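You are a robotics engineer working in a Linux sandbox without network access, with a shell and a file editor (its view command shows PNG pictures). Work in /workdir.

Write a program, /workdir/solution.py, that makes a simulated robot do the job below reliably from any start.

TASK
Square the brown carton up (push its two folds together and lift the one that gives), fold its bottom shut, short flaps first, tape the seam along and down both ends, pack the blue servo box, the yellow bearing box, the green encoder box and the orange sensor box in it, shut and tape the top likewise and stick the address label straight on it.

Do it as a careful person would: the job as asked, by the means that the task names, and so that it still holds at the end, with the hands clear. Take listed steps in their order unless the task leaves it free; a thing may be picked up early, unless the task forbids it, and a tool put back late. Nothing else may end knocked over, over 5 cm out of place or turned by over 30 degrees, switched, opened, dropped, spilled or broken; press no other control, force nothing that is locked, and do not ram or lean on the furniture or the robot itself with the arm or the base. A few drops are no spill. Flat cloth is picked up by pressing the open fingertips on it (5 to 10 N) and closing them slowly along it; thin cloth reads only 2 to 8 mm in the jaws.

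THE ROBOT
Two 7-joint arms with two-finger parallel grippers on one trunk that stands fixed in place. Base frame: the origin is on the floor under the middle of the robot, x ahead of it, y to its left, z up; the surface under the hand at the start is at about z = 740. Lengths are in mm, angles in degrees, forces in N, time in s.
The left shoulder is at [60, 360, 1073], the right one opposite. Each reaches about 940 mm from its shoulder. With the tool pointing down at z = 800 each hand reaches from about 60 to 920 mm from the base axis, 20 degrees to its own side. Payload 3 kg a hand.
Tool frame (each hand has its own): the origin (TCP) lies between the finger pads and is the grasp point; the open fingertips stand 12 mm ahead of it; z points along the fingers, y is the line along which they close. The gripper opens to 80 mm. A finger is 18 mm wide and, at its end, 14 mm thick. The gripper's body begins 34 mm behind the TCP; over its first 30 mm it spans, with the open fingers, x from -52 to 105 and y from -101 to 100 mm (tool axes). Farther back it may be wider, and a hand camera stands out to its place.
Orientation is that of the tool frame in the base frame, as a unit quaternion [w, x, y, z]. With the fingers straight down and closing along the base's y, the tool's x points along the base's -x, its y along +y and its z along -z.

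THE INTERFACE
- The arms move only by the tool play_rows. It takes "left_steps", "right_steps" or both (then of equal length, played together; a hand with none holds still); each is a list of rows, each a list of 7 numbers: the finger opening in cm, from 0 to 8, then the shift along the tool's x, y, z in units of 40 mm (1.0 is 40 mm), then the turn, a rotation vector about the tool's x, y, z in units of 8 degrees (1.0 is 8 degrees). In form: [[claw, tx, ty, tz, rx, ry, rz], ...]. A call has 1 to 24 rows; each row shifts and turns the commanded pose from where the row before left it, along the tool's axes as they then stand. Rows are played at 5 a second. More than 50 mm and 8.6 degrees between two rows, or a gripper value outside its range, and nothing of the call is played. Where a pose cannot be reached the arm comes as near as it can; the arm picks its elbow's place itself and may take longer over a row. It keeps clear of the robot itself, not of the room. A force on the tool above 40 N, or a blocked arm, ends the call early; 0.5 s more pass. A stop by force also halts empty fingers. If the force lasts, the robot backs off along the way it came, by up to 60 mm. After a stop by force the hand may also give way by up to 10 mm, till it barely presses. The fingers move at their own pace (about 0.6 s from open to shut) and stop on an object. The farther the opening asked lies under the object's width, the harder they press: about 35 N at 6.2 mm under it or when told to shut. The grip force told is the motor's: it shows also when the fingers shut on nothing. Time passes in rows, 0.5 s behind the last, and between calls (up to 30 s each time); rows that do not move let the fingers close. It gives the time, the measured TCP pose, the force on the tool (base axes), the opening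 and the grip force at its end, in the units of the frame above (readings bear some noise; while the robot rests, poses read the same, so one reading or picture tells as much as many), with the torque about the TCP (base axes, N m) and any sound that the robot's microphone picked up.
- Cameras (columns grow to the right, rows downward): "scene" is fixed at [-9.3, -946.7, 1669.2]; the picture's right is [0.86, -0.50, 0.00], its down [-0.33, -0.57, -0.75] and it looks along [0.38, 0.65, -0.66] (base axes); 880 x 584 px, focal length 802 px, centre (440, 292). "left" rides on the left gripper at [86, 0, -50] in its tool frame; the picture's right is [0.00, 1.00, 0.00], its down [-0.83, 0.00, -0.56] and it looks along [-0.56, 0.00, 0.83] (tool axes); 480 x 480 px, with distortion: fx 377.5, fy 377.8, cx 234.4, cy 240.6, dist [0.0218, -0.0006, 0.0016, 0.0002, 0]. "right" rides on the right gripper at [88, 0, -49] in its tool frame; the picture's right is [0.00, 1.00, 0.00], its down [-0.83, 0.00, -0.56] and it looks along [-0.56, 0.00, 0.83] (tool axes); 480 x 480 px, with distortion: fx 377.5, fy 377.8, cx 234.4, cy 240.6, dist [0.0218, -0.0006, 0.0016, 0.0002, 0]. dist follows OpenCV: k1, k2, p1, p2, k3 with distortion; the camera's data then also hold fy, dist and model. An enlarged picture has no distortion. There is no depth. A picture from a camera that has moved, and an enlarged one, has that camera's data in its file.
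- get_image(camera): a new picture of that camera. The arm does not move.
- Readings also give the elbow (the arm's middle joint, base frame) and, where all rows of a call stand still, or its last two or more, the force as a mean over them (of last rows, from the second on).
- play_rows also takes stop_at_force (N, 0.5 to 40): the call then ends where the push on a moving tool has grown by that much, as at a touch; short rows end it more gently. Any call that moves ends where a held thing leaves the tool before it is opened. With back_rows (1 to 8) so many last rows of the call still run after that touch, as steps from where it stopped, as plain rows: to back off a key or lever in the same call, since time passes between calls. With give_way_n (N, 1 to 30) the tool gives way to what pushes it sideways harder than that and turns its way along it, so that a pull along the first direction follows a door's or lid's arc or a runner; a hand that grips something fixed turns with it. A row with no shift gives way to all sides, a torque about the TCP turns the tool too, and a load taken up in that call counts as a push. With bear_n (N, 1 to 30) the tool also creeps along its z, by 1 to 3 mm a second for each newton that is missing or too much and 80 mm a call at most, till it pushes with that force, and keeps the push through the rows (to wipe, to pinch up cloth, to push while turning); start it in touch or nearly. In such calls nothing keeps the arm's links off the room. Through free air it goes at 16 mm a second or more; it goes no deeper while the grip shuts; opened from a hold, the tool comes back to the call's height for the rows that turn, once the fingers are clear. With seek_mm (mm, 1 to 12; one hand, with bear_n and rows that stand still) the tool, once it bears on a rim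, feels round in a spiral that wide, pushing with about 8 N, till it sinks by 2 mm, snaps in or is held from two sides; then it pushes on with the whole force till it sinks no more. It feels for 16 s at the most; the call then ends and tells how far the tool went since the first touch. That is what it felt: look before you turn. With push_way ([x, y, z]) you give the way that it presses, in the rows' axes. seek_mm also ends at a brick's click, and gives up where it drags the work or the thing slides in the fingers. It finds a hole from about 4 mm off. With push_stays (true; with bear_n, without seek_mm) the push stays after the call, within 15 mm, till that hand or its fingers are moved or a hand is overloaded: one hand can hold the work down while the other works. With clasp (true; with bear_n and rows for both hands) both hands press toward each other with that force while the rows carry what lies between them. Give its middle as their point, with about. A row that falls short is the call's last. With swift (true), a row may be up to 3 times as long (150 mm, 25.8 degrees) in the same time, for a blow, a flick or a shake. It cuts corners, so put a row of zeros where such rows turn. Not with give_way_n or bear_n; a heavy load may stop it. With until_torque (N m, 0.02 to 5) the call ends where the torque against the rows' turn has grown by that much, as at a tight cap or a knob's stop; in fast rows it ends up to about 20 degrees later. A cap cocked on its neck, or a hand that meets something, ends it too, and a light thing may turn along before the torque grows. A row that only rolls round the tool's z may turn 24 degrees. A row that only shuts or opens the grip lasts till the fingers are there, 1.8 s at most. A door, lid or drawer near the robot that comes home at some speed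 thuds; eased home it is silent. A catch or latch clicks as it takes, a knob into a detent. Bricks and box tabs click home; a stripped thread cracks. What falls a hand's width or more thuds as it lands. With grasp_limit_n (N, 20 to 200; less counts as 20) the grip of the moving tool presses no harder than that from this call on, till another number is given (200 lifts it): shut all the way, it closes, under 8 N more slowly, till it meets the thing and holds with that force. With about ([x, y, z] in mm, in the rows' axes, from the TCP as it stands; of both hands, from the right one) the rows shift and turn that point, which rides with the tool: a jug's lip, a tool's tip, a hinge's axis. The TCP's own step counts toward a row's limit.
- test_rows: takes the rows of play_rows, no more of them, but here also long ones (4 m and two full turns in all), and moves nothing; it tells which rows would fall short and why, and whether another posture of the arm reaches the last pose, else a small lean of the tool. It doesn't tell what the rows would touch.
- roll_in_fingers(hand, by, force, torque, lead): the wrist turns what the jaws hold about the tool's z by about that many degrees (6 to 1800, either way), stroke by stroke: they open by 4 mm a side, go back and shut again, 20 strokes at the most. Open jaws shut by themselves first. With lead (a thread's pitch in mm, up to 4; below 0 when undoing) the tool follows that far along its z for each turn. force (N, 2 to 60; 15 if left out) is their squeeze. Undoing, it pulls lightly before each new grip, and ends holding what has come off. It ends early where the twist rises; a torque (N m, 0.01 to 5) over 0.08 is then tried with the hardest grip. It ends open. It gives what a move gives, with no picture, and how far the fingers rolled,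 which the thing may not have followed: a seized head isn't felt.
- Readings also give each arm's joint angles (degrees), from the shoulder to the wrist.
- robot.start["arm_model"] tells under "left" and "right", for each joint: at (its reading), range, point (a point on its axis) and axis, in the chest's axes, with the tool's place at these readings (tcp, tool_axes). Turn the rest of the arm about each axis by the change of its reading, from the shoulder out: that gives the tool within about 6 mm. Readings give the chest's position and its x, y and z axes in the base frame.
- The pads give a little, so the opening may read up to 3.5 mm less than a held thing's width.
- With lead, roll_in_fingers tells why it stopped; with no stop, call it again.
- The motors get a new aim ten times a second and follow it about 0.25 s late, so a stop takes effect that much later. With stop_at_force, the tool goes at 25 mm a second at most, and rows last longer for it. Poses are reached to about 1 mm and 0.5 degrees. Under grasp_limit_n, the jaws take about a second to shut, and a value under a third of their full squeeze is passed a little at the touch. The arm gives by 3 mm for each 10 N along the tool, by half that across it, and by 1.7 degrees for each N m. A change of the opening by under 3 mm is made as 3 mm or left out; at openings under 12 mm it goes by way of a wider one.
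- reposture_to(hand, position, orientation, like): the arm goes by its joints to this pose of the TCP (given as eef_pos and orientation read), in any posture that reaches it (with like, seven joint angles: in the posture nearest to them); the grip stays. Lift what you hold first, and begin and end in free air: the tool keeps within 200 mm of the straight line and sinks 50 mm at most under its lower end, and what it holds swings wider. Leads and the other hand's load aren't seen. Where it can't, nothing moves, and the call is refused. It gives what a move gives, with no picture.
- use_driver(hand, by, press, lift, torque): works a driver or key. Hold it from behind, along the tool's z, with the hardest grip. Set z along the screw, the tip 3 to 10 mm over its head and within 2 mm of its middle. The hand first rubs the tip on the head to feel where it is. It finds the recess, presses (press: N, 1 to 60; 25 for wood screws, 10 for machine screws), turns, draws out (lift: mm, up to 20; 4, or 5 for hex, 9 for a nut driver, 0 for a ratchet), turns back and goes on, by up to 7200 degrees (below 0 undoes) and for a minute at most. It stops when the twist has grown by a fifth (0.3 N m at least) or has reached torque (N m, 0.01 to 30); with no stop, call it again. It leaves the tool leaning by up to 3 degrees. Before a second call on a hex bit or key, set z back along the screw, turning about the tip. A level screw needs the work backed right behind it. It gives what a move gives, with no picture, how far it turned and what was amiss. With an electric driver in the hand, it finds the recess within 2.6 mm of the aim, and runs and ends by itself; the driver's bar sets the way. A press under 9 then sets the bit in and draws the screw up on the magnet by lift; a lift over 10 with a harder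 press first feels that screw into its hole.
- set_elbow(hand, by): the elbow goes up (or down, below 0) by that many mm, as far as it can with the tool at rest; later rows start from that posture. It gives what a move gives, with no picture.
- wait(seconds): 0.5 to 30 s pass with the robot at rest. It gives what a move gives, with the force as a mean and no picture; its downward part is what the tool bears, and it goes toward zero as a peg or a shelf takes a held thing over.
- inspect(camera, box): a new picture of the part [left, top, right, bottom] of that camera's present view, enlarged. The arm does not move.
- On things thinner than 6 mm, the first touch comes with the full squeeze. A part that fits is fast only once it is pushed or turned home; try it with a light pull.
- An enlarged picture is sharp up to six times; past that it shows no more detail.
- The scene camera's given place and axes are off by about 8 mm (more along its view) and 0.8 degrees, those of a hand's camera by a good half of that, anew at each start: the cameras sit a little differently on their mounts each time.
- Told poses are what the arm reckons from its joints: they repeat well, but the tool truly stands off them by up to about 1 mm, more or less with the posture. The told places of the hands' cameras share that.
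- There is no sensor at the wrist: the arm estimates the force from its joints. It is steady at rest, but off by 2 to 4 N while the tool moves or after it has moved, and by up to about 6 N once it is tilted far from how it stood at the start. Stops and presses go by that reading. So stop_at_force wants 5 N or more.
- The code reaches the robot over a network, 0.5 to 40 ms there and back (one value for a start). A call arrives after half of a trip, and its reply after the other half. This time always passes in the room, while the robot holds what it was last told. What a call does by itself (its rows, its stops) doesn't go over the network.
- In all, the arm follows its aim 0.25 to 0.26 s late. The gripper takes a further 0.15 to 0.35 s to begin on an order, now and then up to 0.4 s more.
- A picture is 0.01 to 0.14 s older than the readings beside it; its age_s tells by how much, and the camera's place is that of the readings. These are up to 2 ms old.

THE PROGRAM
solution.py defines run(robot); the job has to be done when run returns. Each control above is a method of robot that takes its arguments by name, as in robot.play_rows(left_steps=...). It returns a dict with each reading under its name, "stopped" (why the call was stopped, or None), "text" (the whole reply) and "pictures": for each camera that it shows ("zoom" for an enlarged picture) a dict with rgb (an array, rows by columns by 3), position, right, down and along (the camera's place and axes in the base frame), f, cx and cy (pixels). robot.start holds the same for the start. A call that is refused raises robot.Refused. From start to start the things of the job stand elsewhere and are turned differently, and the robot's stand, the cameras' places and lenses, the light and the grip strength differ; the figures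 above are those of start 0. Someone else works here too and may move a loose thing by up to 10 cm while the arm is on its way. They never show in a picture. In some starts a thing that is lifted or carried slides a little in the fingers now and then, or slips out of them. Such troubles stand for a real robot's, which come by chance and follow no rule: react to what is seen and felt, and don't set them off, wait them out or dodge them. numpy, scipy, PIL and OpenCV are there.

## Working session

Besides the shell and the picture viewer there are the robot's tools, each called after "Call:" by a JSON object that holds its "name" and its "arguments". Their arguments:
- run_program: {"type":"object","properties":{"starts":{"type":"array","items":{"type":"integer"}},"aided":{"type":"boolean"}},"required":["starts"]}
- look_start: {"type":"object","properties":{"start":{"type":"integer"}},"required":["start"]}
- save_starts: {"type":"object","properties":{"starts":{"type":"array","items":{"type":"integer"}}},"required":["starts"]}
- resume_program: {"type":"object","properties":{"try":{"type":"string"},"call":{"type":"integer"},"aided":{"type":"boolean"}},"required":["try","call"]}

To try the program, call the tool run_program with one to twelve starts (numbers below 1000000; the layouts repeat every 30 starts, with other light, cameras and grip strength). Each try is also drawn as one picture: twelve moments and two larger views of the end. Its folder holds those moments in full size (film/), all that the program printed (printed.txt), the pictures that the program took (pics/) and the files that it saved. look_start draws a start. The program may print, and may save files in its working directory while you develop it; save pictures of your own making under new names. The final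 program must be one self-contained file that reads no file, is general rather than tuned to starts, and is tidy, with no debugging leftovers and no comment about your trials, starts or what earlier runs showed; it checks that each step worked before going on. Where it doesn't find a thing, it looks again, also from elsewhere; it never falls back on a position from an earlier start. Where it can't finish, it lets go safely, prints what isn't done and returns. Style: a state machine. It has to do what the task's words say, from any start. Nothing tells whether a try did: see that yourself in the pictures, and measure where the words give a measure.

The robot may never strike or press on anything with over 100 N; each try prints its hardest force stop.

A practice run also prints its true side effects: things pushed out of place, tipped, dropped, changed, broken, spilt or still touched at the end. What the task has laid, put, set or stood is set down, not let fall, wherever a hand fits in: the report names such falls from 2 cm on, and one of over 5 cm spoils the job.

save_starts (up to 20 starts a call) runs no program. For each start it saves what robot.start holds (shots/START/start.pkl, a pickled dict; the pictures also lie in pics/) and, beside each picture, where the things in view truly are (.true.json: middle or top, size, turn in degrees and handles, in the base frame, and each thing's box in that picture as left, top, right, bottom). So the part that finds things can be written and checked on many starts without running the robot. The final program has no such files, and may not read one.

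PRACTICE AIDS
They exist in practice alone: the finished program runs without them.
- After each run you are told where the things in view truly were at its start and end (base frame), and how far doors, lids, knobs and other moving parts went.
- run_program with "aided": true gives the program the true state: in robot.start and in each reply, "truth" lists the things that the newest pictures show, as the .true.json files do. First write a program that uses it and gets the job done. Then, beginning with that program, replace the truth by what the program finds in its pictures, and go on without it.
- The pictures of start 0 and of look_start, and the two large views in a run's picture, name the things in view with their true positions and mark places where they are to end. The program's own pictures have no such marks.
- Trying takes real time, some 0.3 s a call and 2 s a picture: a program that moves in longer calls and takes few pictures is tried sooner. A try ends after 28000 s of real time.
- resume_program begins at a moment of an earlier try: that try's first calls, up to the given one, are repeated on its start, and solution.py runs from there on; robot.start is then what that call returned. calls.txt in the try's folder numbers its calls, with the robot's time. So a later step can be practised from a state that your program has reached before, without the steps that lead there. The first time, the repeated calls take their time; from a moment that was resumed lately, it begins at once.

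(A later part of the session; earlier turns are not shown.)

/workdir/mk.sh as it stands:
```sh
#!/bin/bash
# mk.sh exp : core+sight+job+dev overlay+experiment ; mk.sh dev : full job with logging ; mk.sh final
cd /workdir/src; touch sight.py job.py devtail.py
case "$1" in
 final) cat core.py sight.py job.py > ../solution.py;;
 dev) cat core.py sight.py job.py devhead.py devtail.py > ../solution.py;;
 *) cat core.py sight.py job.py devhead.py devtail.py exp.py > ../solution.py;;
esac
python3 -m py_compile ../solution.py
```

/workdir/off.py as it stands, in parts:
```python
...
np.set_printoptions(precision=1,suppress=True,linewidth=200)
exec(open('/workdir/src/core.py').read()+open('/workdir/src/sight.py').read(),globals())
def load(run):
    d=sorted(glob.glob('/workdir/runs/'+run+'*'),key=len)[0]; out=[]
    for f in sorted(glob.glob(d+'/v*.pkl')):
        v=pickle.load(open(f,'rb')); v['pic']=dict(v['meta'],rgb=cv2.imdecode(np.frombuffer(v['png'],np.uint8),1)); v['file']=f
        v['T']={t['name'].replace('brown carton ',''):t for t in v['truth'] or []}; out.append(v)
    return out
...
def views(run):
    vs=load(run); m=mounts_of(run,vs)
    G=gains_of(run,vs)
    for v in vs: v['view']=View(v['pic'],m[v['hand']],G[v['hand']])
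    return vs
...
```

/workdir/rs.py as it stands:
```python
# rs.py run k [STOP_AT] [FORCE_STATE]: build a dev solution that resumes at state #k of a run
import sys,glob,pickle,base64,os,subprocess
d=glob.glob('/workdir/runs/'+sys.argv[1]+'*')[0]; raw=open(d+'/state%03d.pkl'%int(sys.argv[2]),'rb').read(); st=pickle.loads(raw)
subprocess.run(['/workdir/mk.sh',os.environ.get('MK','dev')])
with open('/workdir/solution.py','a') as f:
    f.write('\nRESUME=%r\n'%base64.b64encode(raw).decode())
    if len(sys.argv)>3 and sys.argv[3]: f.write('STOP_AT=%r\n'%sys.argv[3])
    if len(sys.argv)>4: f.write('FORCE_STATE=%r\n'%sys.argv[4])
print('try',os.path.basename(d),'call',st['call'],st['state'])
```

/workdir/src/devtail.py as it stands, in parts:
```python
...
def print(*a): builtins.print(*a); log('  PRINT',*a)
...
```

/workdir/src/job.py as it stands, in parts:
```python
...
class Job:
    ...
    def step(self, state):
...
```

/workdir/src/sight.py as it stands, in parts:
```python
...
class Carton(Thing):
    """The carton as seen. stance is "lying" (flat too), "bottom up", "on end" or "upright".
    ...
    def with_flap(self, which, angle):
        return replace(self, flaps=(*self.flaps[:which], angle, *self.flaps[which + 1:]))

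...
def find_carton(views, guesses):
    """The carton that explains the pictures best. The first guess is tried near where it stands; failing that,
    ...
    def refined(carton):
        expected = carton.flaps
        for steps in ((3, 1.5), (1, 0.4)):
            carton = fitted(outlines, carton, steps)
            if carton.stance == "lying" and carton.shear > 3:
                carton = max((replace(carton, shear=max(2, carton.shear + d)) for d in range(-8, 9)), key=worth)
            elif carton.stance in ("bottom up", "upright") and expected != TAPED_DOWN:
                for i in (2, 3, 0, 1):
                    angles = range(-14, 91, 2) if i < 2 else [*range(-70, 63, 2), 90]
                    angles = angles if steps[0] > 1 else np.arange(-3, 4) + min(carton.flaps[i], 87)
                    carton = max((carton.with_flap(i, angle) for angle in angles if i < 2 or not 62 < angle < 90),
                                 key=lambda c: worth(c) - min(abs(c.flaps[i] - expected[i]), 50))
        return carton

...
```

```bash
cd /workdir && cat > t21.py <<'E'
# short flap angles, offline, with the present sight.py
from off import *
from multiprocessing import Pool
def one(d):
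    run=d[5:]; out=[]; vs=None
    for f in sorted(glob.glob(d+'/c*.pkl')):
        c=pickle.load(open(f,'rb')); t=c['truth']
        if not t or t['stance'] not in('bottom up','upright') or max(t['flaps'][:2])<70 or max(t['flaps'][2:])>30 or c['guesses'][0]['stance']!=t['stance']: continue
        if vs is None: vs={int(v['file'][-7:-4]):v for v in views(run)}
        s=find_carton([vs[n]['view'] for n in c['views']],[Carton(**g) for g in c['guesses']])
        if s is None: out.append((run,f[-7:-4],None)); continue
        out.append((run,f[-7:-4],t['stance'],[int(x) for x in s.flaps[:2]],[round(x) for x in t['flaps'][:2]],np.hypot(s.x-t['x'],s.y-t['y'])))
    return out
ds=[d for d in sorted(glob.glob('runs/074*')+glob.glob('runs/065*')+glob.glob('runs/064*')+glob.glob('runs/060*')) if os.path.exists(d+'/v001.pkl')]
R=[x for o in Pool(2).map(one,ds) for x in o if x[2]]
pickle.dump(R,open(sys.argv[1],'wb'))
for st in('bottom up','upright'):
  for i in(0,1):
    v=[(r[3][i]-r[4][i],r[3][i],r[4][i],r[0],r[1]) for r in R if r[2]==st and r[4][i]>70]
    print(st,i,len(v),np.percentile([x[0] for x in v],[0,5,50,95,100]),'false low',[x[1:] for x in v if x[1]<85 and x[2]>=87],'false high',[x[1:] for x in v if x[1]>=85 and x[2]<84])
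print('pos',np.percentile([r[5] for r in R],[50,95,100]))
E
python3 - <<'E'
s=open('/workdir/src/sight.py').read()
old='''                    angles = range(-14, 91, 2) if i < 2 else [*range(-70, 63, 2), 90]
                    angles = angles if steps[0] > 1 else np.arange(-3, 4) + min(carton.flaps[i], 87)
                    carton = max((carton.with_flap(i, angle) for angle in angles if i < 2 or not 62 < angle < 90),
'''
new='''                    angles = range(-14, 97) if i < 2 else [*range(-70, 63), 90]
                    angles = [a for a in angles if (a % 2 == 0 if steps[0] > 1 else abs(a - carton.flaps[i]) <= 3)]
                    carton = max((carton.with_flap(i, angle) for angle in angles),
'''
assert old in s
open('/workdir/src/sight.py','w').write(s.replace(old,new))
E
time OMP_NUM_THREADS=1 python3 t21.py sf_new.pkl
```

```text
bottom up 0 96 [-3. -1.  1.  3.  4.] false low [] false high [(85, 83, '060_start1', '022'), (85, 83, '060_start11', '020'), (85, 83, '060_start14', '024'), (85, 83, '060_start14', '028'), (85, 83, '060_start3', '020')]
bottom up 1 96 [-4. -2.  1.  2.  3.] false low [] false high []
upright 0 66 [-3. -2.  0.  3.  3.] false low [] false high []
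upright 1 33 [-3.  -1.   2.   3.4  4. ] false low [] false high []
pos [1.5 3.1 5. ]
real	8m59.694s
user	17m15.020s
sys	0m6.375s
```

```bash
cd /workdir && grep -H "left the tool" runs/0[5-7]*/printed.txt | sed 's/runs.//; s/.printed.txt:/ /; s/(right.*//' | awk '{print $1,$2,$6}' | tr '\n' ';'; echo; ls -d runs/0[67]* | cut -c6-8 | uniq -c | tr '\n' ' '; for f in runs/07[24]*/log.txt runs/06[45]*/log.txt; do grep -A1 "stopped:.*left the tool" $f | grep -v stopped | grep -v "^--" | cut -c1-50 | sed "s|^|${f:5:11} |"; done
```

```text
058_start4 pick_box: 4;060_start3 take_gun: 5;060_start3 stow_box: 5;060_start3 take_gun: 7;062_start3 take_gun: 5;062_start3 take_gun: 10;065_start22 pick_box: 4;066_start26 pick_box: 4;066_start3 pick_box: 5;066_start34 stow_box: 9;066_start34 pick_box: 5;072_start39 pick_box: 5;072_start43 pick_box: 5;072_start44 take_gun: 8;074_start45 take_gun: 8;074_start46 pick_box: 4;074_start51 take_gun: 5;074_start51 pick_box: 5;075_start6 take_gun: 8;076_start6 take_gun: 6;077_start45 take_gun: 8;079_start121 pick_box: 4;079_start123 stow_box: 4;079_start123 take_gun: 6;079_start124 pick_box: 5;079_start124 take_gun: 10;079_start128 pick_box: 5;079_start128 pick_box: 5;
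     12 060       1 061       1 062       1 063      12 064      10 065      10 066       4 067       1 068       1 069       1 070       3 071      10 072       1 073      12 074       3 075       4 076       1 077       1 078      12 079 072_start39 890.3 pick_box:1289 r [448  87 982] e [0. 0. 0.] F
072_start43 786.3 pick_box:1289 r [341  97 990] e [0. 0. 0.] F
072_start44 444.9 take_gun:1149 r [ 529 -596 1062] e [0. 0. 0.
074_start45 268.6 take_gun:1149 r [ 537 -560 1076] e [0. 0. 0.
074_start46 749.0 pick_box:1288 r [338  56 842] e [0. 0. 0.] F
074_start51 266.5 take_gun:1148 r [ 440 -548  833] e [0. 0. 0.
074_start51 661.9 pick_box:1289 r [425 183 976] e [0. 0. 0.] F
065_start22 528.8 pick_box:1233 r [346 186 838] e [0. 0. 0.] F
```

```bash
cd /workdir && for d in runs/075* runs/076*; do echo $d; grep "== #\|PRINT" $d/log.txt | cut -c1-110 | grep -B2 -A1 "DROP" | grep -v "^--" | tr '\n' '|' | sed 's/ cpu [0-9]*//g; s/== //g; s/  PRINT//g' | cut -c1-1100; echo; done; sed -n '/^def experiment/,$p' runs/075_start0/solution.py | cut -c1-200 | head -24
```

```text
runs/075_start0
#2 take_gun t=34 call 20|#3 recover t=82 call 37| DROP 200 0 ([353.0, -421.0, 776.0], -81.0, 3)|#4 take_gun t=94 call 44|#5 recover t=126 call 62| DROP 120 0 ([429.0, -611.0, 789.0], -32.0, 90)|#6 take_gun t=141 call 70|

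runs/075_start15
#2 take_gun t=35 call 20|#3 recover t=80 call 37| DROP 200 0 ([427.0, -496.0, 789.0], -30.0, 90)|#4 take_gun t=93 call 44|

runs/075_start6

runs/076_start0
 SEQ ['look_for_gun', 'take_gun']|#4 recover t=80 call 37| DROP 200 0 68 None|#5 look_for_gun t=93 call 44|

runs/076_start15
 SEQ ['look_for_gun', 'take_gun']|#4 recover t=80 call 37| DROP 200 0 68 ([623.0, -322.0, 789.0], -91.0, 90)|#5 look_for_gun t=94 call 44|

runs/076_start6
 SEQ ['look_for_gun', 'take_gun', 'recover', 'look_for_gun', 'take_gun']|#7 recover t=128 call 62| DROP 200 0 68 ([334.0, -697.0, 769.0], 16.0, 0)|#8 look_for_gun t=140 call 69| SEQ ['look_for_gun', 'drag_gun', 'look_for_gun', 'take_gun']|#12 recover t=230 call 115| DROP 200 0 90 ([331.0, -590.0, 769.0], -25.0, 0)|#13 look_for_gun t=241 call 122| SEQ ['look_for_gun', 'drag_gun', 'look_for_gun', 'take_gun']|#17 recover t=330 call 168| DROP 200 0 58 ([447.0, -521.0, 769.0], -47.0, 180)|#18 look_for_gun t=342 call 175| SEQ ['look_for_gun', 'drag_gun', 'look_for_gun', 'flip_gun', 'look_for_gun', 'drag_gun', 'look_for_gun|#26 recover t=579 call 269| DROP 120 0 58 ([557.0, -676.0, 767.0], -120.0, 176)|#27 look_for_gun t=593 call 277| SEQ ['look_for_gun', 'drag_gun', 'look_for_gun', 'flip_gun', 'look_for_gun', 'drag_gun', 'look_for_gun|#35 recover t=822 call 372| DROP 200 0 48 ([338.0, -450.0, 769.0], -101.0, 0)|#36 look_for_gun t=835 call 379| SEQ ['look_for_gun', 'drag_gun', 'look_for_gun', 'take_gun']|#40 recover t=925 call 426| DROP 120 0 48 ([357.0, -499.0, 786.0], -11.0, 90)|#41 look_

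runs/076_start8
 SEQ ['look_for_gun', 'take_gun']|#4 recover t=77 call 37| DROP 200 0 68 ([371.0, -463.0, 769.0], -76.0, 0)|#5 look_for_gun t=89 call 44|

def experiment(job,state):
    job.step('calibrate'); a=job.arms
    job.carton=Carton('bottom up',*TAPE_STATION); lid=job.carton.point(0,0,LID); toward,left=-way(40),way(130)
    def rolling(along, up, lean, aside=0):
        shaft = -Z * cosd(lean) - toward * sind(lean)
        axes = frame(-left, shaft)
        return lid + toward * along + Z * up - left * aside + axes @ (GUN_GRIP[0] - ROLLER), axes @ GUN_GRIP[1]
    clear=rolling(-140,110,10,130)
    for h,f in ((200,0),(120,0),(50,0),(200,0),(200,.15),(200,.3),(200,.5)):
        if job.step('take_gun')!='tape': break
        g=job.gun_home
        a.go('right',job.at_gun(g,60,200),job.at_gun(g,60,h),step=30)
        if f:
            p,r=a.aim['right']; a.go('right',(p+(clear[0]-p)*f,r@Rotation.from_rotvec(np.radians(turn_between(r,clear[1]))*f).as_matrix()))
        a.grip('right',27); job.holding=None; a.wait(2)
        job.step('recover'); job.look('right',vec(450,-560,1150),vec(480,-520,770),100)
        t=DEV['truth'].get('red tape gun'); print('DROP',h,f,t and (t['centre'],t['yaw'],t['tilt']))
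```

```bash
cd /workdir && cat > src/exp.py <<'E'
def experiment(job,state):
    job.gun_away=True; job.holding=None; state='look_for_gun'; seq=[]
    while state!='tape' and len(seq)<14:
        seq.append(state); state=job.step(state)
        if state=='survey': state='look_for_gun'
    print('SEQ',seq)
    if state=='tape': job.step('return_gun')
    job.step('recover')
E
MK=exp python3 rs.py 075_start15 4
```

```text
try 075_start15 call 44 take_gun
```

Call:
{"name": "resume_program", "arguments": {"try": "075_start15", "call": 44, "aided": true}}

```text
start 15: the program ran to its end; ended at 244 s after 76 calls; force stops 0; side effects: none; picture: runs/084_start15/film.png
truly, at the start (base frame, mm): blue servo box middle [444.0, 180.0, 769.0], turned -89.0 degrees; brown carton inside top [385.0, -119.0, 823.0], turned -90.0 degrees; yellow bearing box middle [444.0, 85.0, 763.0], turned -89.0 degrees; green encoder box middle [358.0, 179.0, 766.0], turned -89.0 degrees; orange sensor box middle [358.0, 84.0, 767.0], turned -89.0 degrees; address label middle [539.0, 134.0, 815.0], turned -79.0 degrees; label feeder middle [584.0, 143.0, 777.0], turned -79.0 degrees; brown carton back top flap middle [521.0, -279.0, 751.0], turned to 0.0 degrees (shut 90.0, open 0.0); brown carton back wall middle [429.0, -279.0, 751.0], turned to 178.0 degrees (shut 90.0, open 0.0); brown carton right top flap middle [517.0, -309.0, 745.0], turned to -0.0 degrees (shut 90.0, open 0.0); brown carton right wall middle [429.0, -309.0, 745.0], turned to 2.0 degrees (shut 90.0, open 0.0); brown carton front top flap middle [521.0, -119.0, 742.0], turned to 0.0 degrees (shut 90.0, open 0.0); brown carton left top flap middle [517.0, -89.0, 748.0], turned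 to 0.0 degrees (shut 90.0, open 0.0); brown carton left wall middle [430.0, -89.0, 748.0], turned to 2.0 degrees (shut 90.0, open 0.0); carton leaflet middle [743.0, -173.0, 873.0], turned -73.0 degrees; brown carton back bottom flap middle [338.0, -279.0, 751.0], turned to 0.0 degrees (shut 90.0, open 0.0)
truly, at the end (base frame, mm): blue servo box middle [444.0, 180.0, 769.0], turned -89.0 degrees; brown carton inside top [385.0, -119.0, 823.0], turned -90.0 degrees; yellow bearing box middle [444.0, 85.0, 763.0], turned -89.0 degrees; green encoder box middle [358.0, 179.0, 766.0], turned -89.0 degrees; orange sensor box middle [358.0, 84.0, 767.0], turned -89.0 degrees; address label middle [539.0, 134.0, 815.0], turned -79.0 degrees; red tape gun middle [462.0, -524.0, 769.0], turned -13.0 degrees; green hose plug middle [406.0, 492.0, 756.0], turned 0.0 degrees; blue hose plug middle [365.0, 492.0, 756.0], turned 0.0 degrees; red hose plug middle [447.0, 492.0, 756.0], turned 0.0 degrees; yellow hose plug middle [324.0, 492.0, 756.0], turned 0.0 degrees; hose board middle [380.0, 720.0, 744.0], turned -90.0 degrees; air test panel middle [563.0, 720.0, 761.0], turned -90.0 degrees; brown carton right wall middle [429.0, -309.0, 745.0], turned to 2.0 degrees (shut 90.0, open 0.0); brown carton right top flap middle [517.0, -309.0, 745.0], turned to -0.0 degrees (shut 90.0, open 0.0); brown carton right bottom flap middle [342.0, -309.0, 745.0], turned to -0.0 degrees (shut 90.0, open 0.0)
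truly, parts that move: brown carton back top flap turns from 90 (shut) to 0 (open) degrees: 0 at the start, 0 to 0 on the way, 0 at the end; brown carton back wall turns from 90 (shut) to 0 (open) degrees: 178 at the start, 178 to 178 on the way, 178 at the end; brown carton right top flap turns from 90 (shut) to 0 (open) degrees: -0 at the start, -0 to -0 on the way, -0 at the end; brown carton right wall turns from 90 (shut) to 0 (open) degrees: 2 at the start, 2 to 2 on the way, 2 at the end; brown carton front top flap turns from 90 (shut) to 0 (open) degrees: 0 at the start, 0 to 0 on the way, 0 at the end; brown carton left top flap turns from 90 (shut) to 0 (open) degrees: 0 at the start, 0 to 0 on the way, 0 at the end; brown carton left wall turns from 90 (shut) to 0 (open) degrees: 2 at the start, 2 to 2 on the way, 2 at the end; brown carton back bottom flap turns from 90 (shut) to 0 (open) degrees: 0 at the start, 0 to 0 on the way, 0 at the end
SEQ ['look_for_gun', 'drag_gun', 'look_for_gun', 'drag_gun', 'look_for_gun', 'take_gun']
```

```bash
cd /workdir && cut -c1-190 runs/084_start15/log.txt | grep -v "aim_cam\|??" | head -50
```

```text
== #4 look_for_gun t=93 call 44 cpu 1
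  GUN v14 None  | true (array([ 342. , -467.2,  789. ]), -30.0, 90)
  FALLEN v14 [ 349.6 -451.3  772.7] h-29.9 tilt 21 [ 0.4 -0.9 -0. ] 0.67 | true ([[346.0, -449.0, 772.0]], -30.0, 90)
  GUN v16 None  | true (array([ 342. , -467.2,  789. ]), -30.0, 90)
  FALLEN v16 [ 350.  -449.6  772. ] h-30.6 tilt 21 [ 0.4 -0.9 -0. ] 0.63 | true ([[346.0, -449.0, 772.0]], -30.0, 90)
== #5 drag_gun t=117 call 55 cpu 13
124.0 grip_gun:1175 Sr [ 457 -516 1057] e [ 0.6 -0.2  0.1] F [-0.4  0.6  1. ] op 79.5 q [-21, -20, 0, 142, 0, 58, 9]
125.5 grip_gun:1176 r [ 457 -516  887] e [-0.5  0.8  0.8] F [-0.7  0.9  2.1] op 79.5 q [-20, -1, -1, 152, 0, 29, 9]
  CLOSE v17 [ 350.  -449.6  772. ] h-30.6 tilt 21 -> [ 358.6 -457.6  772. ] h-29.9 tilt 21
127.7 grip_gun:1178 r [ 457 -516  877] e [-0.2  0.7  0.7] F [0.3 0.7 1.2] op 74.7 q [-20, 1, -1, 152, 0, 27, 9]
129.8 grip_gun:1179 r [ 457 -516  837] e [0.1 0.1 0. ] F [0.1 0.1 1.6] op 74.7 q [-20, 8, -1, 152, 1, 20, 8]
131.4 grip_gun:1181 Gr [ 457 -516  837] e [ 0.4  0.3 -0.2] F [0.7 0.6 1.5] op 54.0 gf 26.1 q [-20, 8, -1, 152, 0, 20, 9]
135.6 drag_gun:1215 r [ 584 -633  837] e [-0.7 -0.1  0.2] F [-0.7  0.3  1.2] op 54.0 q [-24, 27, -4, 119, 3, 34, 10]
138.3 drag_gun:1220 r [ 535 -690  827] e [-0.3 -0.1  0.8] F [-0.9  0.8 -4.2] op 54.0 q [-63, 34, 19, 116, 48, 49, -44]
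139.2 drag_gun:1221 Gr [ 535 -690  827] e [-0.1  0.2  1. ] F [-0.2 -0.2 -1.1] op 79.9 gf 0.0 q [-63, 34, 19, 115, 48, 49, -44]
141.1 drag_gun:1222 r [ 503 -727  876] e [-0.8  0.2  0.1] F [ 0.  -0.1  0.6] op 79.9 q [-66, 28, 16, 115, 45, 57, -43]
143.3 rise:197 r [ 503 -727  980] e [-1.1  0.9  0.7] F [-0.4  0.8  0.3] op 79.9 q [-68, 17, 18, 115, 44, 66, -35]
== #6 look_for_gun t=143 call 67 cpu 14
  GUN v19 [ 423.9 -616.9  769. ] h-48.7 tilt 0 0.81 | true (array([ 425.1, -617.1,  769. ]), -49.0, 0)
  GUN v21 [ 423.9 -616.6  769. ] h-48.5 tilt 0 0.81 | true (array([ 425.1, -617.1,  769. ]), -49.0, 0)
== #7 drag_gun t=165 call 78 cpu 18
168.7 grip_gun:1175 Sr [ 458 -656  995] e [ 0.3  0.6 -0.3] F [ 0.9 -0.3  0.5] op 79.9 q [-36, -3, -1, 134, 0, 49, 12]
170.3 grip_gun:1176 r [ 458 -656  825] e [-0.2 -0.4  0.3] F [-0.4  1.3  1. ] op 79.9 q [-35, 18, -1, 138, 1, 24, 11]
  CLOSE v22 [ 423.9 -616.6  769. ] h-48.5 tilt 0 -> [ 425.3 -618.4  769. ] h-48.7 tilt 0
172.5 grip_gun:1178 r [ 458 -656  815] e [-0.2 -0.5  0.4] F [0.7 0.3 1.4] op 42.2 q [-35, 19, -1, 138, 1, 23, 11]
174.7 grip_gun:1179 r [ 458 -656  775] e [0.1 0.  0.3] F [-0.5  1.   1. ] op 42.2 q [-35, 26, -1, 136, 2, 18, 11]
176.3 grip_gun:1181 Gr [ 458 -656  775] e [-0.   0.1  0.2] F [ 0.  -0.2  1.4] op 21.8 gf 25.8 q [-35, 26, -1, 136, 2, 18, 11]
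180.4 drag_gun:1215 r [ 421 -533  775] e [0.1 0.1 0.3] F [-1.   0.8  5. ] op 21.8 q [-32, 18, 4, 154, -9, 9, -6]
181.9 drag_gun:1221 Gr [ 421 -533  775] e [0.2 0.  0.4] F [0.7 0.4 1.6] op 79.9 gf 0.0 q [-32, 18, 4, 154, -9, 9, -6]
183.8 drag_gun:1222 r [ 421 -533  845] e [ 0.   0.2 -0.2] F [0.6 0.  0. ] op 79.9 q [-35, 3, 9, 156, -2, 20, -11]
186.3 rise:197 r [ 421 -533  980] e [-0.2  0.7 -0.2] F [-0.1  0.3 -0.2] op 79.9 q [-36, -18, 11, 153, 5, 45, -16]
== #8 look_for_gun t=186 call 89 cpu 19
  GUN v24 [ 370.2 -521.   769. ] h-12.6 tilt 0 0.77 | true (array([ 371.3, -521.3,  769. ]), -13.0, 0)
  GUN v26 [ 370.2 -520.8  769. ] h-12.6 tilt 0 0.78 | true (array([ 371.3, -521.3,  769. ]), -13.0, 0)
== #9 take_gun t=208 call 100 cpu 24
213.1 grip_gun:1175 Sr [ 421 -532  989] e [ 0.3 -0.5 -0.2] F [ 1.5 -0.1  0.7] op 79.9 q [-63, -28, 39, 157, 32, 40, -37]
214.9 grip_gun:1176 r [ 421 -532  819] e [-0.4 -0.2 -0.2] F [ 0.  -0.7  1.5] op 79.9 q [-56, 11, 23, 160, -26, 1, 5]
  CLOSE v27 [ 370.2 -520.8  769. ] h-12.6 tilt 0 -> [ 372.  -521.2  769. ] h-12.6 tilt 0
217.1 grip_gun:1178 r [ 421 -532  809] e [-0.2 -0.2  0. ] F [ 0.5 -0.2  1.4] op 42.2 q [-50, 13, 16, 159, -30, -1, 8]
219.2 grip_gun:1179 r [ 421 -532  769] e [-0.1  0.2 -0.2] F [0.3 0.  1.5] op 42.2 q [-32, 21, -2, 156, -32, -8, 10]
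221.1 grip_gun:1181 Gr [ 421 -532  769] e [-0.1  0.1  0. ] F [1.1 0.5 0.6] op 21.8 gf 25.2 q [-32, 21, -2, 156, -31, -8, 10]
224.0 take_gun:1189 r [ 535 -558  919] e [-0.5  0.2 -0.1] F [ 1.6  0.8 -2.9] op 21.8 q [-41, 40, 26, 89, -17, 106, 4]
226.5 take_gun:1190 r [ 535 -558 1119] e [ 1.   0.3 -0.5] F [-0.6 -1.6 -2.3] op 21.8 q [-40, 31, 28, 72, -14, 130, 0]
  PRINT SEQ ['look_for_gun', 'drag_gun', 'look_for_gun', 'drag_gun', 'look_for_gun', 'take_gun']
== #10 return_gun t=226 call 109 cpu 25
228.6 return_gun:1195 r [ 535 -559  939] e [-0.1  0.1  0.7] F [ 0.   0.1 -0.3] op 21.8 q [-41, 38, 26, 88, -16, 108, 3]
229.7 return_gun:1196 r [ 535 -559  920] e [ 1.   0.2 -0.5] F [-0.3  0.  -1.3] op 21.8 q [-42, 40, 27, 88, -17, 106, 4]
233.1 return_gun:1197 r [ 421 -533  770] e [ 0.1  0.4 -0.4] F [ 0.6  1.  -1.9] op 21.8 q [-32, 21, -3, 156, -38, -8, 16]
234.2 return_gun:1198 Gr [ 421 -533  770] e [ 0.2  0.4 -0.4] F [1.  0.8 0.7] op 41.8 gf 0.1 q [-32, 21, -3, 156, -38, -8, 16]
236.3 return_gun:1200 r [ 458 -542 1040] e [-0.4  0.  -1. ] F [ 0.1 -0.2  1.8] op 41.8 q [-62, -6, 38, 127, 0, 78, -12]
```

```bash
cd /workdir && MK=exp python3 rs.py 076_start6 41
```

```text
try 076_start6 call 434 look_for_gun
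```

Call:
{"name": "resume_program", "arguments": {"try": "076_start6", "call": 434, "aided": true}}

```text
start 6: the program ran to its end; ended at 1132 s after 99 calls; force stops 0; side effects: sp gun was dropped, not set down; picture: runs/085_start6/film.png
truly, at the start (base frame, mm): blue servo box middle [423.0, 151.0, 769.0], turned -94.0 degrees; brown carton inside top [347.0, -171.0, 823.0], turned -99.0 degrees; yellow bearing box middle [416.0, 56.0, 763.0], turned -94.0 degrees; green encoder box middle [338.0, 157.0, 766.0], turned -94.0 degrees; orange sensor box middle [330.0, 63.0, 767.0], turned -94.0 degrees; address label middle [529.0, 131.0, 815.0], turned -106.0 degrees; brown carton back top flap middle [456.0, -350.0, 751.0], turned to 0.0 degrees (shut 90.0, open 0.0); brown carton right top flap middle [447.0, -379.0, 745.0], turned to -0.0 degrees (shut 90.0, open 0.0); label feeder middle [573.0, 119.0, 777.0], turned -106.0 degrees; brown carton front top flap middle [481.0, -192.0, 742.0], turned to 0.0 degrees (shut 90.0, open 0.0); carton leaflet middle [770.0, -220.0, 873.0], turned -83.0 degrees; brown carton back wall middle [366.0, -336.0, 751.0], turned to 178.0 degrees (shut 90.0, open 0.0); brown carton left top flap middle [482.0, -162.0, 748.0], turned to 0.0 degrees (shut 90.0, open 0.0); brown carton right wall middle [361.0, -366.0, 745.0], turned to 2.0 degrees (shut 90.0, open 0.0); red tape gun middle [436.0, -563.0, 769.0], turned 21.0 degrees; brown carton left wall middle [396.0, -148.0, 748.0], turned to 2.0 degrees (shut 90.0, open 0.0)
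truly, at the end (base frame, mm): blue servo box middle [423.0, 151.0, 769.0], turned -94.0 degrees; brown carton inside top [325.0, -126.0, 824.0], turned -96.0 degrees; yellow bearing box middle [416.0, 56.0, 763.0], turned -94.0 degrees; green encoder box middle [338.0, 157.0, 766.0], turned -94.0 degrees; orange sensor box middle [330.0, 63.0, 767.0], turned -94.0 degrees; address label middle [529.0, 131.0, 815.0], turned -106.0 degrees; red tape gun middle [436.0, -562.0, 769.0], turned 21.0 degrees; green hose plug middle [406.0, 492.0, 756.0], turned 0.0 degrees; blue hose plug middle [365.0, 492.0, 756.0], turned 0.0 degrees; red hose plug middle [447.0, 492.0, 756.0], turned 0.0 degrees; yellow hose plug middle [324.0, 492.0, 756.0], turned 0.0 degrees; hose board middle [380.0, 720.0, 744.0], turned -90.0 degrees; brown carton right top flap middle [436.0, -329.0, 744.0], turned to 0.0 degrees (shut 90.0, open 0.0); air test panel middle [563.0, 720.0, 761.0], turned -90.0 degrees; brown carton back top flap middle [443.0, -299.0, 751.0], turned to 0.3 degrees (shut 90.0, open 0.0); brown carton right wall middle [349.0, -320.0, 744.0], turned to 2.0 degrees (shut 90.0, open 0.0)
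truly, parts that move: brown carton back top flap turns from 90 (shut) to 0 (open) degrees: 0 at the start, 0 to 0.3 on the way, 0.3 at the end; brown carton right top flap turns from 90 (shut) to 0 (open) degrees: -0 at the start, -0 to 0.1 on the way, 0 at the end; brown carton front top flap turns from 90 (shut) to 0 (open) degrees: 0 at the start, 0 to 0.2 on the way, 0 at the end; brown carton back wall turns from 90 (shut) to 0 (open) degrees: 178 at the start, 178 to 178 on the way, 178 at the end; brown carton left top flap turns from 90 (shut) to 0 (open) degrees: 0 at the start, 0 to 0.3 on the way, 0.3 at the end; brown carton right wall turns from 90 (shut) to 0 (open) degrees: 2 at the start, 2 to 2 on the way, 2 at the end; brown carton left wall turns from 90 (shut) to 0 (open) degrees: 2 at the start, 2 to 2 on the way, 2 at the end; brown carton right bottom flap turns from 90 (shut) to 0 (open) degrees: -0 at the start, -0 to 0.2 on the way, 0.2 at the end
drag_gun: it is no longer where it was seen
SEQ ['look_for_gun', 'drag_gun', 'recover', 'look_for_gun', 'drag_gun', 'look_for_gun', 'drag_gun', 'look_for_gun', 'take_gun']
```

```bash
cd /workdir && cut -c1-170 runs/085_start6/log.txt | grep -v "aim_cam\|??\|take_gun:\|return_gun:\|recover:\|rise:" | head -60; MK=exp python3 rs.py 076_start15 5
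```

```text
== #41 look_for_gun t=938 call 434 cpu 1
  GUN v94 None  | true (array([ 267.3, -499.4,  786. ]), -11.0, 90)
  FALLEN v94 [ 270.9 -482.7  766. ] h-10.5 tilt 22 [ 0.4 -0.9  0. ] 0.52 | true ([[266.0, -482.0, 762.0]], -11.0, 90)
  GUN v96 None  | true (array([ 267.3, -499.4,  786. ]), -11.0, 90)
  FALLEN v96 [ 272.6 -481.1  762.1] h-11.6 tilt 25 [ 0.4 -0.9 -0. ] 0.56 | true ([[266.0, -482.0, 762.0]], -11.0, 90)
== #42 drag_gun t=960 call 445 cpu 11
968.0 grip_gun:1175 Sr [ 393 -508 1056] e [-0.2 -0.1  0.3] F [ 0.4  0.  -0.4] op 79.7 q [-24, -32, 0, 152, 0, 60, -12]
969.5 grip_gun:1176 r [ 393 -508  886] e [-0.1  0.3 -0.2] F [0.2 0.7 1.1] op 79.7 q [-23, -9, -1, 162, -1, 27, -12]
  CLOSE v97 [ 272.6 -481.1  762.1] h-11.6 tilt 25 -> [ 270.8 -486.3  762.1] h-10.1 tilt 25
  PRINT drag_gun: it is no longer where it was seen
== #43 recover t=970 call 448 cpu 12
== #44 look_for_gun t=978 call 455 cpu 12
  GUN v99 None  | true (array([ 267.3, -499.4,  786. ]), -11.0, 90)
  FALLEN v99 [ 270.8 -483.2  766.9] h-10.4 tilt 22 [ 0.4 -0.9 -0. ] 0.53 | true ([[266.0, -482.0, 762.0]], -11.0, 90)
  GUN v101 None  | true (array([ 267.3, -499.4,  786. ]), -11.0, 90)
  FALLEN v101 [ 272.7 -482.5  762.9] h-11.2 tilt 25 [ 0.4 -0.9 -0. ] 0.55 | true ([[266.0, -482.0, 762.0]], -11.0, 90)
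== #45 drag_gun t=1002 call 466 cpu 22
1009.9 grip_gun:1175 Sr [ 394 -509 1056] e [ 0.3  0.1 -0.3] F [ 1.7 -0.2 -0.1] op 79.7 q [-23, -32, -1, 152, -1, 60, -13]
1011.4 grip_gun:1176 r [ 394 -509  886] e [0.2 0.  0.1] F [1.5 1.1 0.6] op 79.7 q [-23, -9, -2, 162, -1, 27, -12]
  CLOSE v102 [ 272.7 -482.5  762.9] h-11.2 tilt 25 -> [ 272.7 -486.3  762.9] h-10.7 tilt 25
1013.5 grip_gun:1178 r [ 394 -509  876] e [ 0.1  0.2 -0.1] F [0.1 1.5 0.4] op 74.6 q [-22, -7, -2, 163, -1, 24, -12]
1015.6 grip_gun:1179 r [ 394 -509  836] e [ 0.4  0.  -0.5] F [-0.5  0.9 -0.2] op 74.6 q [-22, 1, -2, 162, 0, 16, -13]
1017.4 grip_gun:1181 Gr [ 394 -509  836] e [-0.1  0.3 -0.6] F [-0.3  0.5 -0.8] op 54.1 gf 26.3 q [-22, 1, -2, 162, 0, 16, -13]
1023.6 drag_gun:1215 r [ 583 -632  836] e [-0.5  0.7 -0. ] F [-1.9  0.9 -0.1] op 53.8 q [-21, 27, -6, 119, 5, 34, 9]
1026.4 drag_gun:1220 r [ 534 -688  826] e [-0.6  0.1  0.3] F [ 0.   0.9 -2.4] op 53.8 q [-62, 33, 18, 116, 49, 49, -45]
1027.5 drag_gun:1221 Gr [ 534 -688  826] e [-0.2  0.1  0.1] F [-0.5 -0.8  0.8] op 80.0 gf 0.4 q [-62, 34, 18, 116, 49, 49, -45]
1029.4 drag_gun:1222 r [ 502 -726  875] e [ 0.  -0.   0.5] F [0.5 0.7 0.2] op 80.0 q [-65, 28, 15, 115, 46, 57, -43]
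== #46 look_for_gun t=1032 call 479 cpu 23
  GUN v104 [ 425.4 -604.8  769. ] h-52.9 tilt 0 0.72 | true (array([ 425.1, -605.3,  769. ]), -53.0, 0)
  GUN v106 [ 426.  -605.7  769. ] h-52.9 tilt 0 0.78 | true (array([ 425.1, -605.3,  769. ]), -53.0, 0)
== #47 drag_gun t=1053 call 490 cpu 28
1056.7 grip_gun:1175 Sr [ 457 -647  995] e [ 0.2 -0.   0.2] F [ 2.1 -0.4  0.2] op 80.0 q [-33, -4, -3, 136, 0, 48, 17]
1058.2 grip_gun:1176 r [ 457 -647  825] e [-0.7 -0.3  0.1] F [ 1.  -0.8 -0.9] op 80.0 q [-35, 17, -1, 139, 1, 24, 16]
  CLOSE v107 [ 426.  -605.7  769. ] h-52.9 tilt 0 -> [ 426.8 -611.1  769. ] h-52.8 tilt 0
1060.5 grip_gun:1178 r [ 457 -647  815] e [-0.5 -0.2  0.1] F [ 1.7 -0.6  0.4] op 41.9 q [-35, 19, -1, 139, 1, 22, 16]
1062.6 grip_gun:1179 r [ 457 -647  775] e [-0.2  0.2  0.2] F [ 0.3  1.  -0.3] op 41.9 q [-35, 25, -1, 138, 2, 17, 16]
1063.7 grip_gun:1181 Gr [ 457 -647  775] e [-0.4  0.1  0.1] F [-0.4  0.7 -0.4] op 22.1 gf 25.9 q [-35, 25, -1, 138, 2, 17, 16]
1070.0 drag_gun:1215 r [ 409 -592  775] e [ 0.   0.4 -0.1] F [3.3 1.4 1.2] op 21.8 q [-48, 20, 11, 150, -19, 12, -40]
1071.5 drag_gun:1221 Gr [ 409 -592  775] e [0.2 0.4 0.1] F [ 1.8 -0.3 -0.3] op 80.0 gf 0.0 q [-49, 20, 11, 150, -19, 12, -41]
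1073.5 drag_gun:1222 r [ 409 -592  845] e [-0.2  0.4  0.2] F [ 0.7 -0.4 -1.9] op 80.0 q [-56, 6, 21, 153, -6, 22, -51]
== #48 look_for_gun t=1076 call 502 cpu 29
  GUN v109 [ 361.6 -609.5  769. ] h21.6 tilt 0 0.68 | true (array([ 361.1, -609.9,  769. ]), 21.0, 0)
  GUN v111 [ 361.5 -609.8  769. ] h21.5 tilt 0 0.69 | true (array([ 361.1, -609.9,  769. ]), 21.0, 0)
== #49 take_gun t=1097 call 513 cpu 33
1102.5 grip_gun:1175 Sr [ 410 -591  989] e [-0.3  0.  -0.3] F [1.3 0.4 1.3] op 80.0 q [-60, -19, 25, 152, 24, 43, -75]
1104.1 grip_gun:1176 r [ 410 -591  819] e [-0.  -0.5 -0.4] F [0.1 0.3 0.3] op 80.0 q [-57, 11, 24, 155, 21, 10, -76]
  CLOSE v112 [ 361.5 -609.8  769. ] h21.5 tilt 0 -> [ 366.9 -611.4  769. ] h22.0 tilt 0
1106.4 grip_gun:1178 r [ 410 -591  809] e [-0.2  0.2 -0.4] F [0.6 0.4 1.1] op 41.9 q [-57, 14, 24, 154, 21, 8, -76]
1108.5 grip_gun:1179 r [ 410 -591  769] e [-0.2  0.  -0.2] F [0.6 0.2 1.4] op 41.9 q [-55, 22, 21, 152, 19, 1, -76]
1109.8 grip_gun:1181 Gr [ 410 -591  769] e [-0.1 -0.1 -0.2] F [0.4 0.4 2. ] op 21.8 gf 26.1 q [-55, 22, 21, 152, 19, 1, -76]
  PRINT SEQ ['look_for_gun', 'drag_gun', 'recover', 'look_for_gun', 'drag_gun', 'look_for_gun', 'drag_gun', 'look_for_gun', 'take_gun']
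== #50 return_gun t=1115 call 522 cpu 35
== #51 recover t=1125 call 527 cpu 35
try 076_start15 call 44 look_for_gun
```

Call:
{"name": "resume_program", "arguments": {"try": "076_start15", "call": 44, "aided": true}}

```text
start 15: the program ran to its end; ended at 245 s after 77 calls; force stops 0; side effects: none; picture: runs/086_start15/film.png
truly, at the start (base frame, mm): blue servo box middle [444.0, 180.0, 769.0], turned -89.0 degrees; brown carton inside top [385.0, -119.0, 823.0], turned -90.0 degrees; yellow bearing box middle [444.0, 85.0, 763.0], turned -89.0 degrees; green encoder box middle [358.0, 179.0, 766.0], turned -89.0 degrees; orange sensor box middle [358.0, 84.0, 767.0], turned -89.0 degrees; address label middle [539.0, 134.0, 815.0], turned -79.0 degrees; label feeder middle [584.0, 143.0, 777.0], turned -79.0 degrees; brown carton back top flap middle [521.0, -279.0, 751.0], turned to 0.0 degrees (shut 90.0, open 0.0); brown carton back wall middle [429.0, -279.0, 751.0], turned to 178.0 degrees (shut 90.0, open 0.0); brown carton right top flap middle [517.0, -309.0, 745.0], turned to -0.0 degrees (shut 90.0, open 0.0); brown carton right wall middle [429.0, -309.0, 745.0], turned to 2.0 degrees (shut 90.0, open 0.0); brown carton front top flap middle [521.0, -119.0, 742.0], turned to 0.0 degrees (shut 90.0, open 0.0); brown carton left top flap middle [517.0, -89.0, 748.0], turned to 0.0 degrees (shut 90.0, open 0.0); brown carton left wall middle [430.0, -89.0, 748.0], turned to 2.0 degrees (shut 90.0, open 0.0); carton leaflet middle [743.0, -173.0, 873.0], turned -73.0 degrees; brown carton back bottom flap middle [338.0, -279.0, 751.0], turned to 0.0 degrees (shut 90.0, open 0.0)
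truly, at the end (base frame, mm): blue servo box middle [444.0, 180.0, 769.0], turned -89.0 degrees; brown carton inside top [395.0, -114.0, 823.0], turned -109.0 degrees; yellow bearing box middle [444.0, 85.0, 763.0], turned -89.0 degrees; green encoder box middle [358.0, 179.0, 766.0], turned -89.0 degrees; orange sensor box middle [358.0, 84.0, 767.0], turned -89.0 degrees; address label middle [539.0, 134.0, 815.0], turned -79.0 degrees; red tape gun middle [461.0, -524.0, 769.0], turned -13.0 degrees; green hose plug middle [406.0, 492.0, 756.0], turned 0.0 degrees; blue hose plug middle [365.0, 492.0, 756.0], turned 0.0 degrees; red hose plug middle [447.0, 492.0, 756.0], turned 0.0 degrees; yellow hose plug middle [324.0, 492.0, 756.0], turned 0.0 degrees; hose board middle [380.0, 720.0, 744.0], turned -90.0 degrees; brown carton right top flap middle [459.0, -336.0, 745.0], turned to -0.0 degrees (shut 90.0, open 0.0); brown carton back top flap middle [472.0, -309.0, 751.0], turned to 0.0 degrees (shut 90.0, open 0.0); air test panel middle [563.0, 720.0, 761.0], turned -90.0 degrees; brown carton right wall middle [376.0, -309.0, 745.0], turned to 2.0 degrees (shut 90.0, open 0.0)
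truly, parts that move: brown carton back top flap turns from 90 (shut) to 0 (open) degrees: 0 at the start, 0 to 0 on the way, 0 at the end; brown carton back wall turns from 90 (shut) to 0 (open) degrees: 178 at the start, 178 to 178 on the way, 178 at the end; brown carton right top flap turns from 90 (shut) to 0 (open) degrees: -0 at the start, -0 to -0 on the way, -0 at the end; brown carton right wall turns from 90 (shut) to 0 (open) degrees: 2 at the start, 2 to 2 on the way, 2 at the end; brown carton front top flap turns from 90 (shut) to 0 (open) degrees: 0 at the start, 0 to 0 on the way, 0 at the end; brown carton left top flap turns from 90 (shut) to 0 (open) degrees: 0 at the start, 0 to 0 on the way, 0 at the end; brown carton left wall turns from 90 (shut) to 0 (open) degrees: 2 at the start, 2 to 2 on the way, 2 at the end; brown carton back bottom flap turns from 90 (shut) to 0 (open) degrees: 0 at the start, 0 to 0 on the way, 0 at the end
SEQ ['look_for_gun', 'drag_gun', 'look_for_gun', 'drag_gun', 'look_for_gun', 'take_gun']
```

```bash
cd /workdir && cut -c1-170 runs/086_start15/log.txt | grep -v "aim_cam\|??\|take_gun:\|return_gun:\|recover:\|rise:" | head -30
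```

```text
== #5 look_for_gun t=94 call 44 cpu 1
  GUN v14 None  | true (array([ 607. , -233.7,  789. ]), -91.0, 90)
  FALLEN v14 [ 625.  -236.3  772. ] h-91.3 tilt 21 [ 0.4 -0.9  0. ] 0.68 | true ([[624.0, -229.0, 772.0]], -91.0, 90)
  GUN v16 None  | true (array([ 607. , -233.7,  789. ]), -91.0, 90)
  FALLEN v16 [ 619.9 -233.8  770.6] h-89.3 tilt 22 [ 0.4 -0.9 -0. ] 0.61 | true ([[624.0, -229.0, 772.0]], -91.0, 90)
== #6 drag_gun t=116 call 55 cpu 12
122.7 grip_gun:1175 Sr [ 619 -359 1057] e [0.3 0.  0. ] F [0.  0.  0.7] op 79.5 q [-4, 3, 4, 118, 0, 60, 89]
124.2 grip_gun:1176 r [ 619 -359  887] e [0.1 0.3 0.2] F [-0.1  0.   1.4] op 79.5 q [0, 17, 0, 126, 0, 37, 89]
  CLOSE v17 [ 619.9 -233.8  770.6] h-89.3 tilt 22 -> [ 622.1 -236.   770.6] h-90.3 tilt 22
126.6 grip_gun:1178 r [ 619 -359  877] e [0.1 0.1 0.1] F [0.5 0.2 0.3] op 74.7 q [0, 18, 0, 126, 0, 36, 89]
128.7 grip_gun:1179 r [ 619 -359  837] e [-0.1  0.4  0. ] F [-0.2  0.9  1.4] op 74.7 q [0, 24, 0, 125, 1, 31, 89]
130.4 grip_gun:1181 Gr [ 619 -359  837] e [0.4 0.2 0.1] F [0.7 1.4 1.3] op 54.4 gf 26.1 q [1, 24, -1, 125, 0, 31, 89]
137.2 drag_gun:1215 r [ 584 -633  837] e [-0.   0.2  0.3] F [0.3 0.1 0.4] op 54.4 q [-32, 28, 4, 118, -4, 34, 15]
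139.9 drag_gun:1220 r [ 535 -690  826] e [-0.5  0.5  0.6] F [ 0.8  0.2 -3.3] op 54.4 q [-74, 36, 30, 116, 40, 45, -40]
141.0 drag_gun:1221 Gr [ 535 -690  826] e [-0.1  0.6  0.6] F [ 0.4  0.  -0.5] op 79.9 gf 0.1 q [-74, 36, 30, 116, 40, 45, -40]
143.0 drag_gun:1222 r [ 503 -727  876] e [-0.5  0.5  0.3] F [0.3 1.2 0.6] op 79.9 q [-78, 30, 29, 116, 39, 53, -39]
== #7 look_for_gun t=145 call 68 cpu 13
  GUN v19 [ 426.6 -606.6  769. ] h-54.9 tilt 0 0.81 | true (array([ 427.2, -608. ,  769. ]), -55.0, 0)
  GUN v21 [ 426.1 -606.6  769. ] h-54.7 tilt 0 0.81 | true (array([ 427.2, -608. ,  769. ]), -55.0, 0)
== #8 drag_gun t=167 call 79 cpu 17
170.7 grip_gun:1175 Sr [ 456 -649  995] e [ 0.2 -0.1 -0.1] F [0.8 0.6 0.7] op 79.9 q [-36, -4, -1, 136, 0, 48, 18]
172.2 grip_gun:1176 r [ 456 -649  825] e [ 0.2 -0.4  0. ] F [0.5 0.  1.1] op 79.9 q [-35, 17, -1, 139, 1, 24, 18]
  CLOSE v22 [ 426.1 -606.6  769. ] h-54.7 tilt 0 -> [ 427.9 -608.4  769. ] h-54.8 tilt 0
174.5 grip_gun:1178 r [ 456 -649  815] e [-0.3  0.1  0.1] F [-0.3 -0.3  1. ] op 42.2 q [-35, 19, -1, 139, 1, 22, 18]
176.6 grip_gun:1179 r [ 456 -649  775] e [-0.4 -0.5  0.1] F [-0.2  1.2  1.7] op 42.2 q [-35, 25, -1, 138, 2, 17, 17]
178.2 grip_gun:1181 Gr [ 456 -649  775] e [-0.6 -0.6  0.1] F [0.  0.5 1.6] op 21.8 gf 26.0 q [-35, 25, -1, 138, 2, 17, 17]
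182.3 drag_gun:1215 r [ 421 -533  775] e [-0.1  0.2  0. ] F [-0.6  1.3  0.1] op 21.8 q [-33, 18, 5, 154, -11, 9, -5]
184.1 drag_gun:1221 Gr [ 421 -533  775] e [-0.1  0.1  0.1] F [0.8 0.3 0.5] op 79.9 gf 0.0 q [-33, 18, 5, 154, -11, 9, -5]
186.0 drag_gun:1222 r [ 421 -533  845] e [-0.6  0.3 -0.8] F [-0.2 -0.1 -0.2] op 79.9 q [-37, 4, 11, 156, -2, 20, -11]
== #9 look_for_gun t=188 call 90 cpu 19
```

```bash
cd /workdir && grep "== #\|PRINT" runs/074_start45/log.txt | sed -n 13,20p | cut -c1-100; python3 rs.py 074_start45 15 'state=="swing" and len(s.taped)==1' look_for_gun
```

```text
== #13 fold_long_flaps t=213 call 92 cpu 33
== #14 survey t=234 call 100 cpu 33
== #15 take_gun t=240 call 104 cpu 37
  PRINT take_gun: stopped in row 8 (right hand): the held thing left the tool; the commanded pose is
== #16 recover t=269 call 120 cpu 39
== #17 survey t=278 call 125 cpu 39
== #18 take_gun t=287 call 129 cpu 44
  PRINT take_gun: the tape gun is not to be seen
try 074_start45 call 104 take_gun
```

Call:
{"name": "resume_program", "arguments": {"try": "074_start45", "call": 104, "aided": true}}

```text
start 45: the program ran to its end; ended at 642 s after 182 calls; force stops 0; side effects: none; picture: runs/087_start45/film.png
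truly, at the start (base frame, mm): brown carton middle [430.0, -119.0, 742.0], turned -90.0 degrees; blue servo box middle [444.0, 180.0, 769.0], turned -89.0 degrees; brown carton inside top [385.0, -119.0, 823.0], turned -90.0 degrees; yellow bearing box middle [444.0, 85.0, 763.0], turned -89.0 degrees; green encoder box middle [358.0, 179.0, 766.0], turned -89.0 degrees; orange sensor box middle [358.0, 84.0, 767.0], turned -89.0 degrees; address label middle [539.0, 134.0, 815.0], turned -79.0 degrees; label feeder middle [584.0, 143.0, 777.0], turned -79.0 degrees; picking board middle [396.0, 135.0, 744.0], turned -89.0 degrees; carton leaflet middle [743.0, -173.0, 873.0], turned -73.0 degrees; brown carton back top flap middle [521.0, -279.0, 751.0], turned to 0.0 degrees (shut 90.0, open 0.0); brown carton back wall middle [429.0, -279.0, 751.0], turned to 178.0 degrees (shut 90.0, open 0.0); brown carton left top flap middle [517.0, -89.0, 748.0], turned to 0.0 degrees (shut 90.0, open 0.0); brown carton front top flap middle [521.0, -119.0, 742.0], turned to 0.0 degrees (shut 90.0, open 0.0); brown carton left wall middle [430.0, -89.0, 748.0], turned to 2.0 degrees (shut 90.0, open 0.0); brown carton left bottom flap middle [342.0, -89.0, 748.0], turned to 0.0 degrees (shut 90.0, open 0.0)
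truly, at the end (base frame, mm): brown carton middle [387.0, -129.0, 871.0], turned -142.0 degrees; blue servo box middle [444.0, 180.0, 769.0], turned -89.0 degrees; brown carton inside top [437.0, -193.0, 916.0], turned -142.0 degrees; yellow bearing box middle [444.0, 85.0, 763.0], turned -89.0 degrees; green encoder box middle [358.0, 179.0, 766.0], turned -89.0 degrees; orange sensor box middle [358.0, 84.0, 767.0], turned -89.0 degrees; address label middle [539.0, 134.0, 815.0], turned -79.0 degrees; brown carton front bottom flap middle [412.0, -161.0, 922.0], turned to 90.3 degrees (shut 90.0, open 0.0); brown carton back bottom flap middle [463.0, -225.0, 922.0], turned to 90.3 degrees (shut 90.0, open 0.0); brown carton left bottom flap middle [494.0, -149.0, 918.0], turned to 90.9 degrees (shut 90.0, open 0.0); brown carton right bottom flap middle [382.0, -237.0, 917.0], turned to 91.1 degrees (shut 90.0, open 0.0); brown carton back wall middle [488.0, -257.0, 871.0], turned to 89.9 degrees (shut 90.0, open 0.0); brown carton left wall middle [526.0, -124.0, 871.0], turned to 90.1 degrees (shut 90.0, open 0.0); brown carton right wall middle [350.0, -262.0, 871.0], turned to 90.1 degrees (shut 90.0, open 0.0); brown carton front top flap middle [387.0, -129.0, 780.0], turned to 0.5 degrees (shut 90.0, open 0.0); brown carton back top flap middle [488.0, -257.0, 780.0], turned to 0.8 degrees (shut 90.0, open 0.0)
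truly, parts that move: brown carton back top flap turns from 90 (shut) to 0 (open) degrees: 0 at the start, -0.2 to 1 on the way, 0.8 at the end; brown carton back wall turns from 90 (shut) to 0 (open) degrees: 178 at the start, 45 to 178 on the way, 89.9 at the end; brown carton left top flap turns from 90 (shut) to 0 (open) degrees: 0 at the start, 0 to 0 on the way, -0 at the end; brown carton front top flap turns from 90 (shut) to 0 (open) degrees: 0 at the start, -0.4 to 0.9 on the way, 0.5 at the end; brown carton left wall turns from 90 (shut) to 0 (open) degrees: 2 at the start, 2 to 135 on the way, 90.1 at the end; brown carton left bottom flap turns from 90 (shut) to 0 (open) degrees: 0 at the start, 0 to 151.2 on the way, 90.9 at the end; brown carton back bottom flap turns from 90 (shut) to 0 (open) degrees: 0 at the start, 0 to 90.4 on the way, 90.3 at the end; brown carton right bottom flap turns from 90 (shut) to 0 (open) degrees: -0 at the start, -0 to 152.5 on the way, 91.1 at the end
take_gun: stopped in row 9 (right hand): the held thing left the tool; the commanded pose is now the measured one
```

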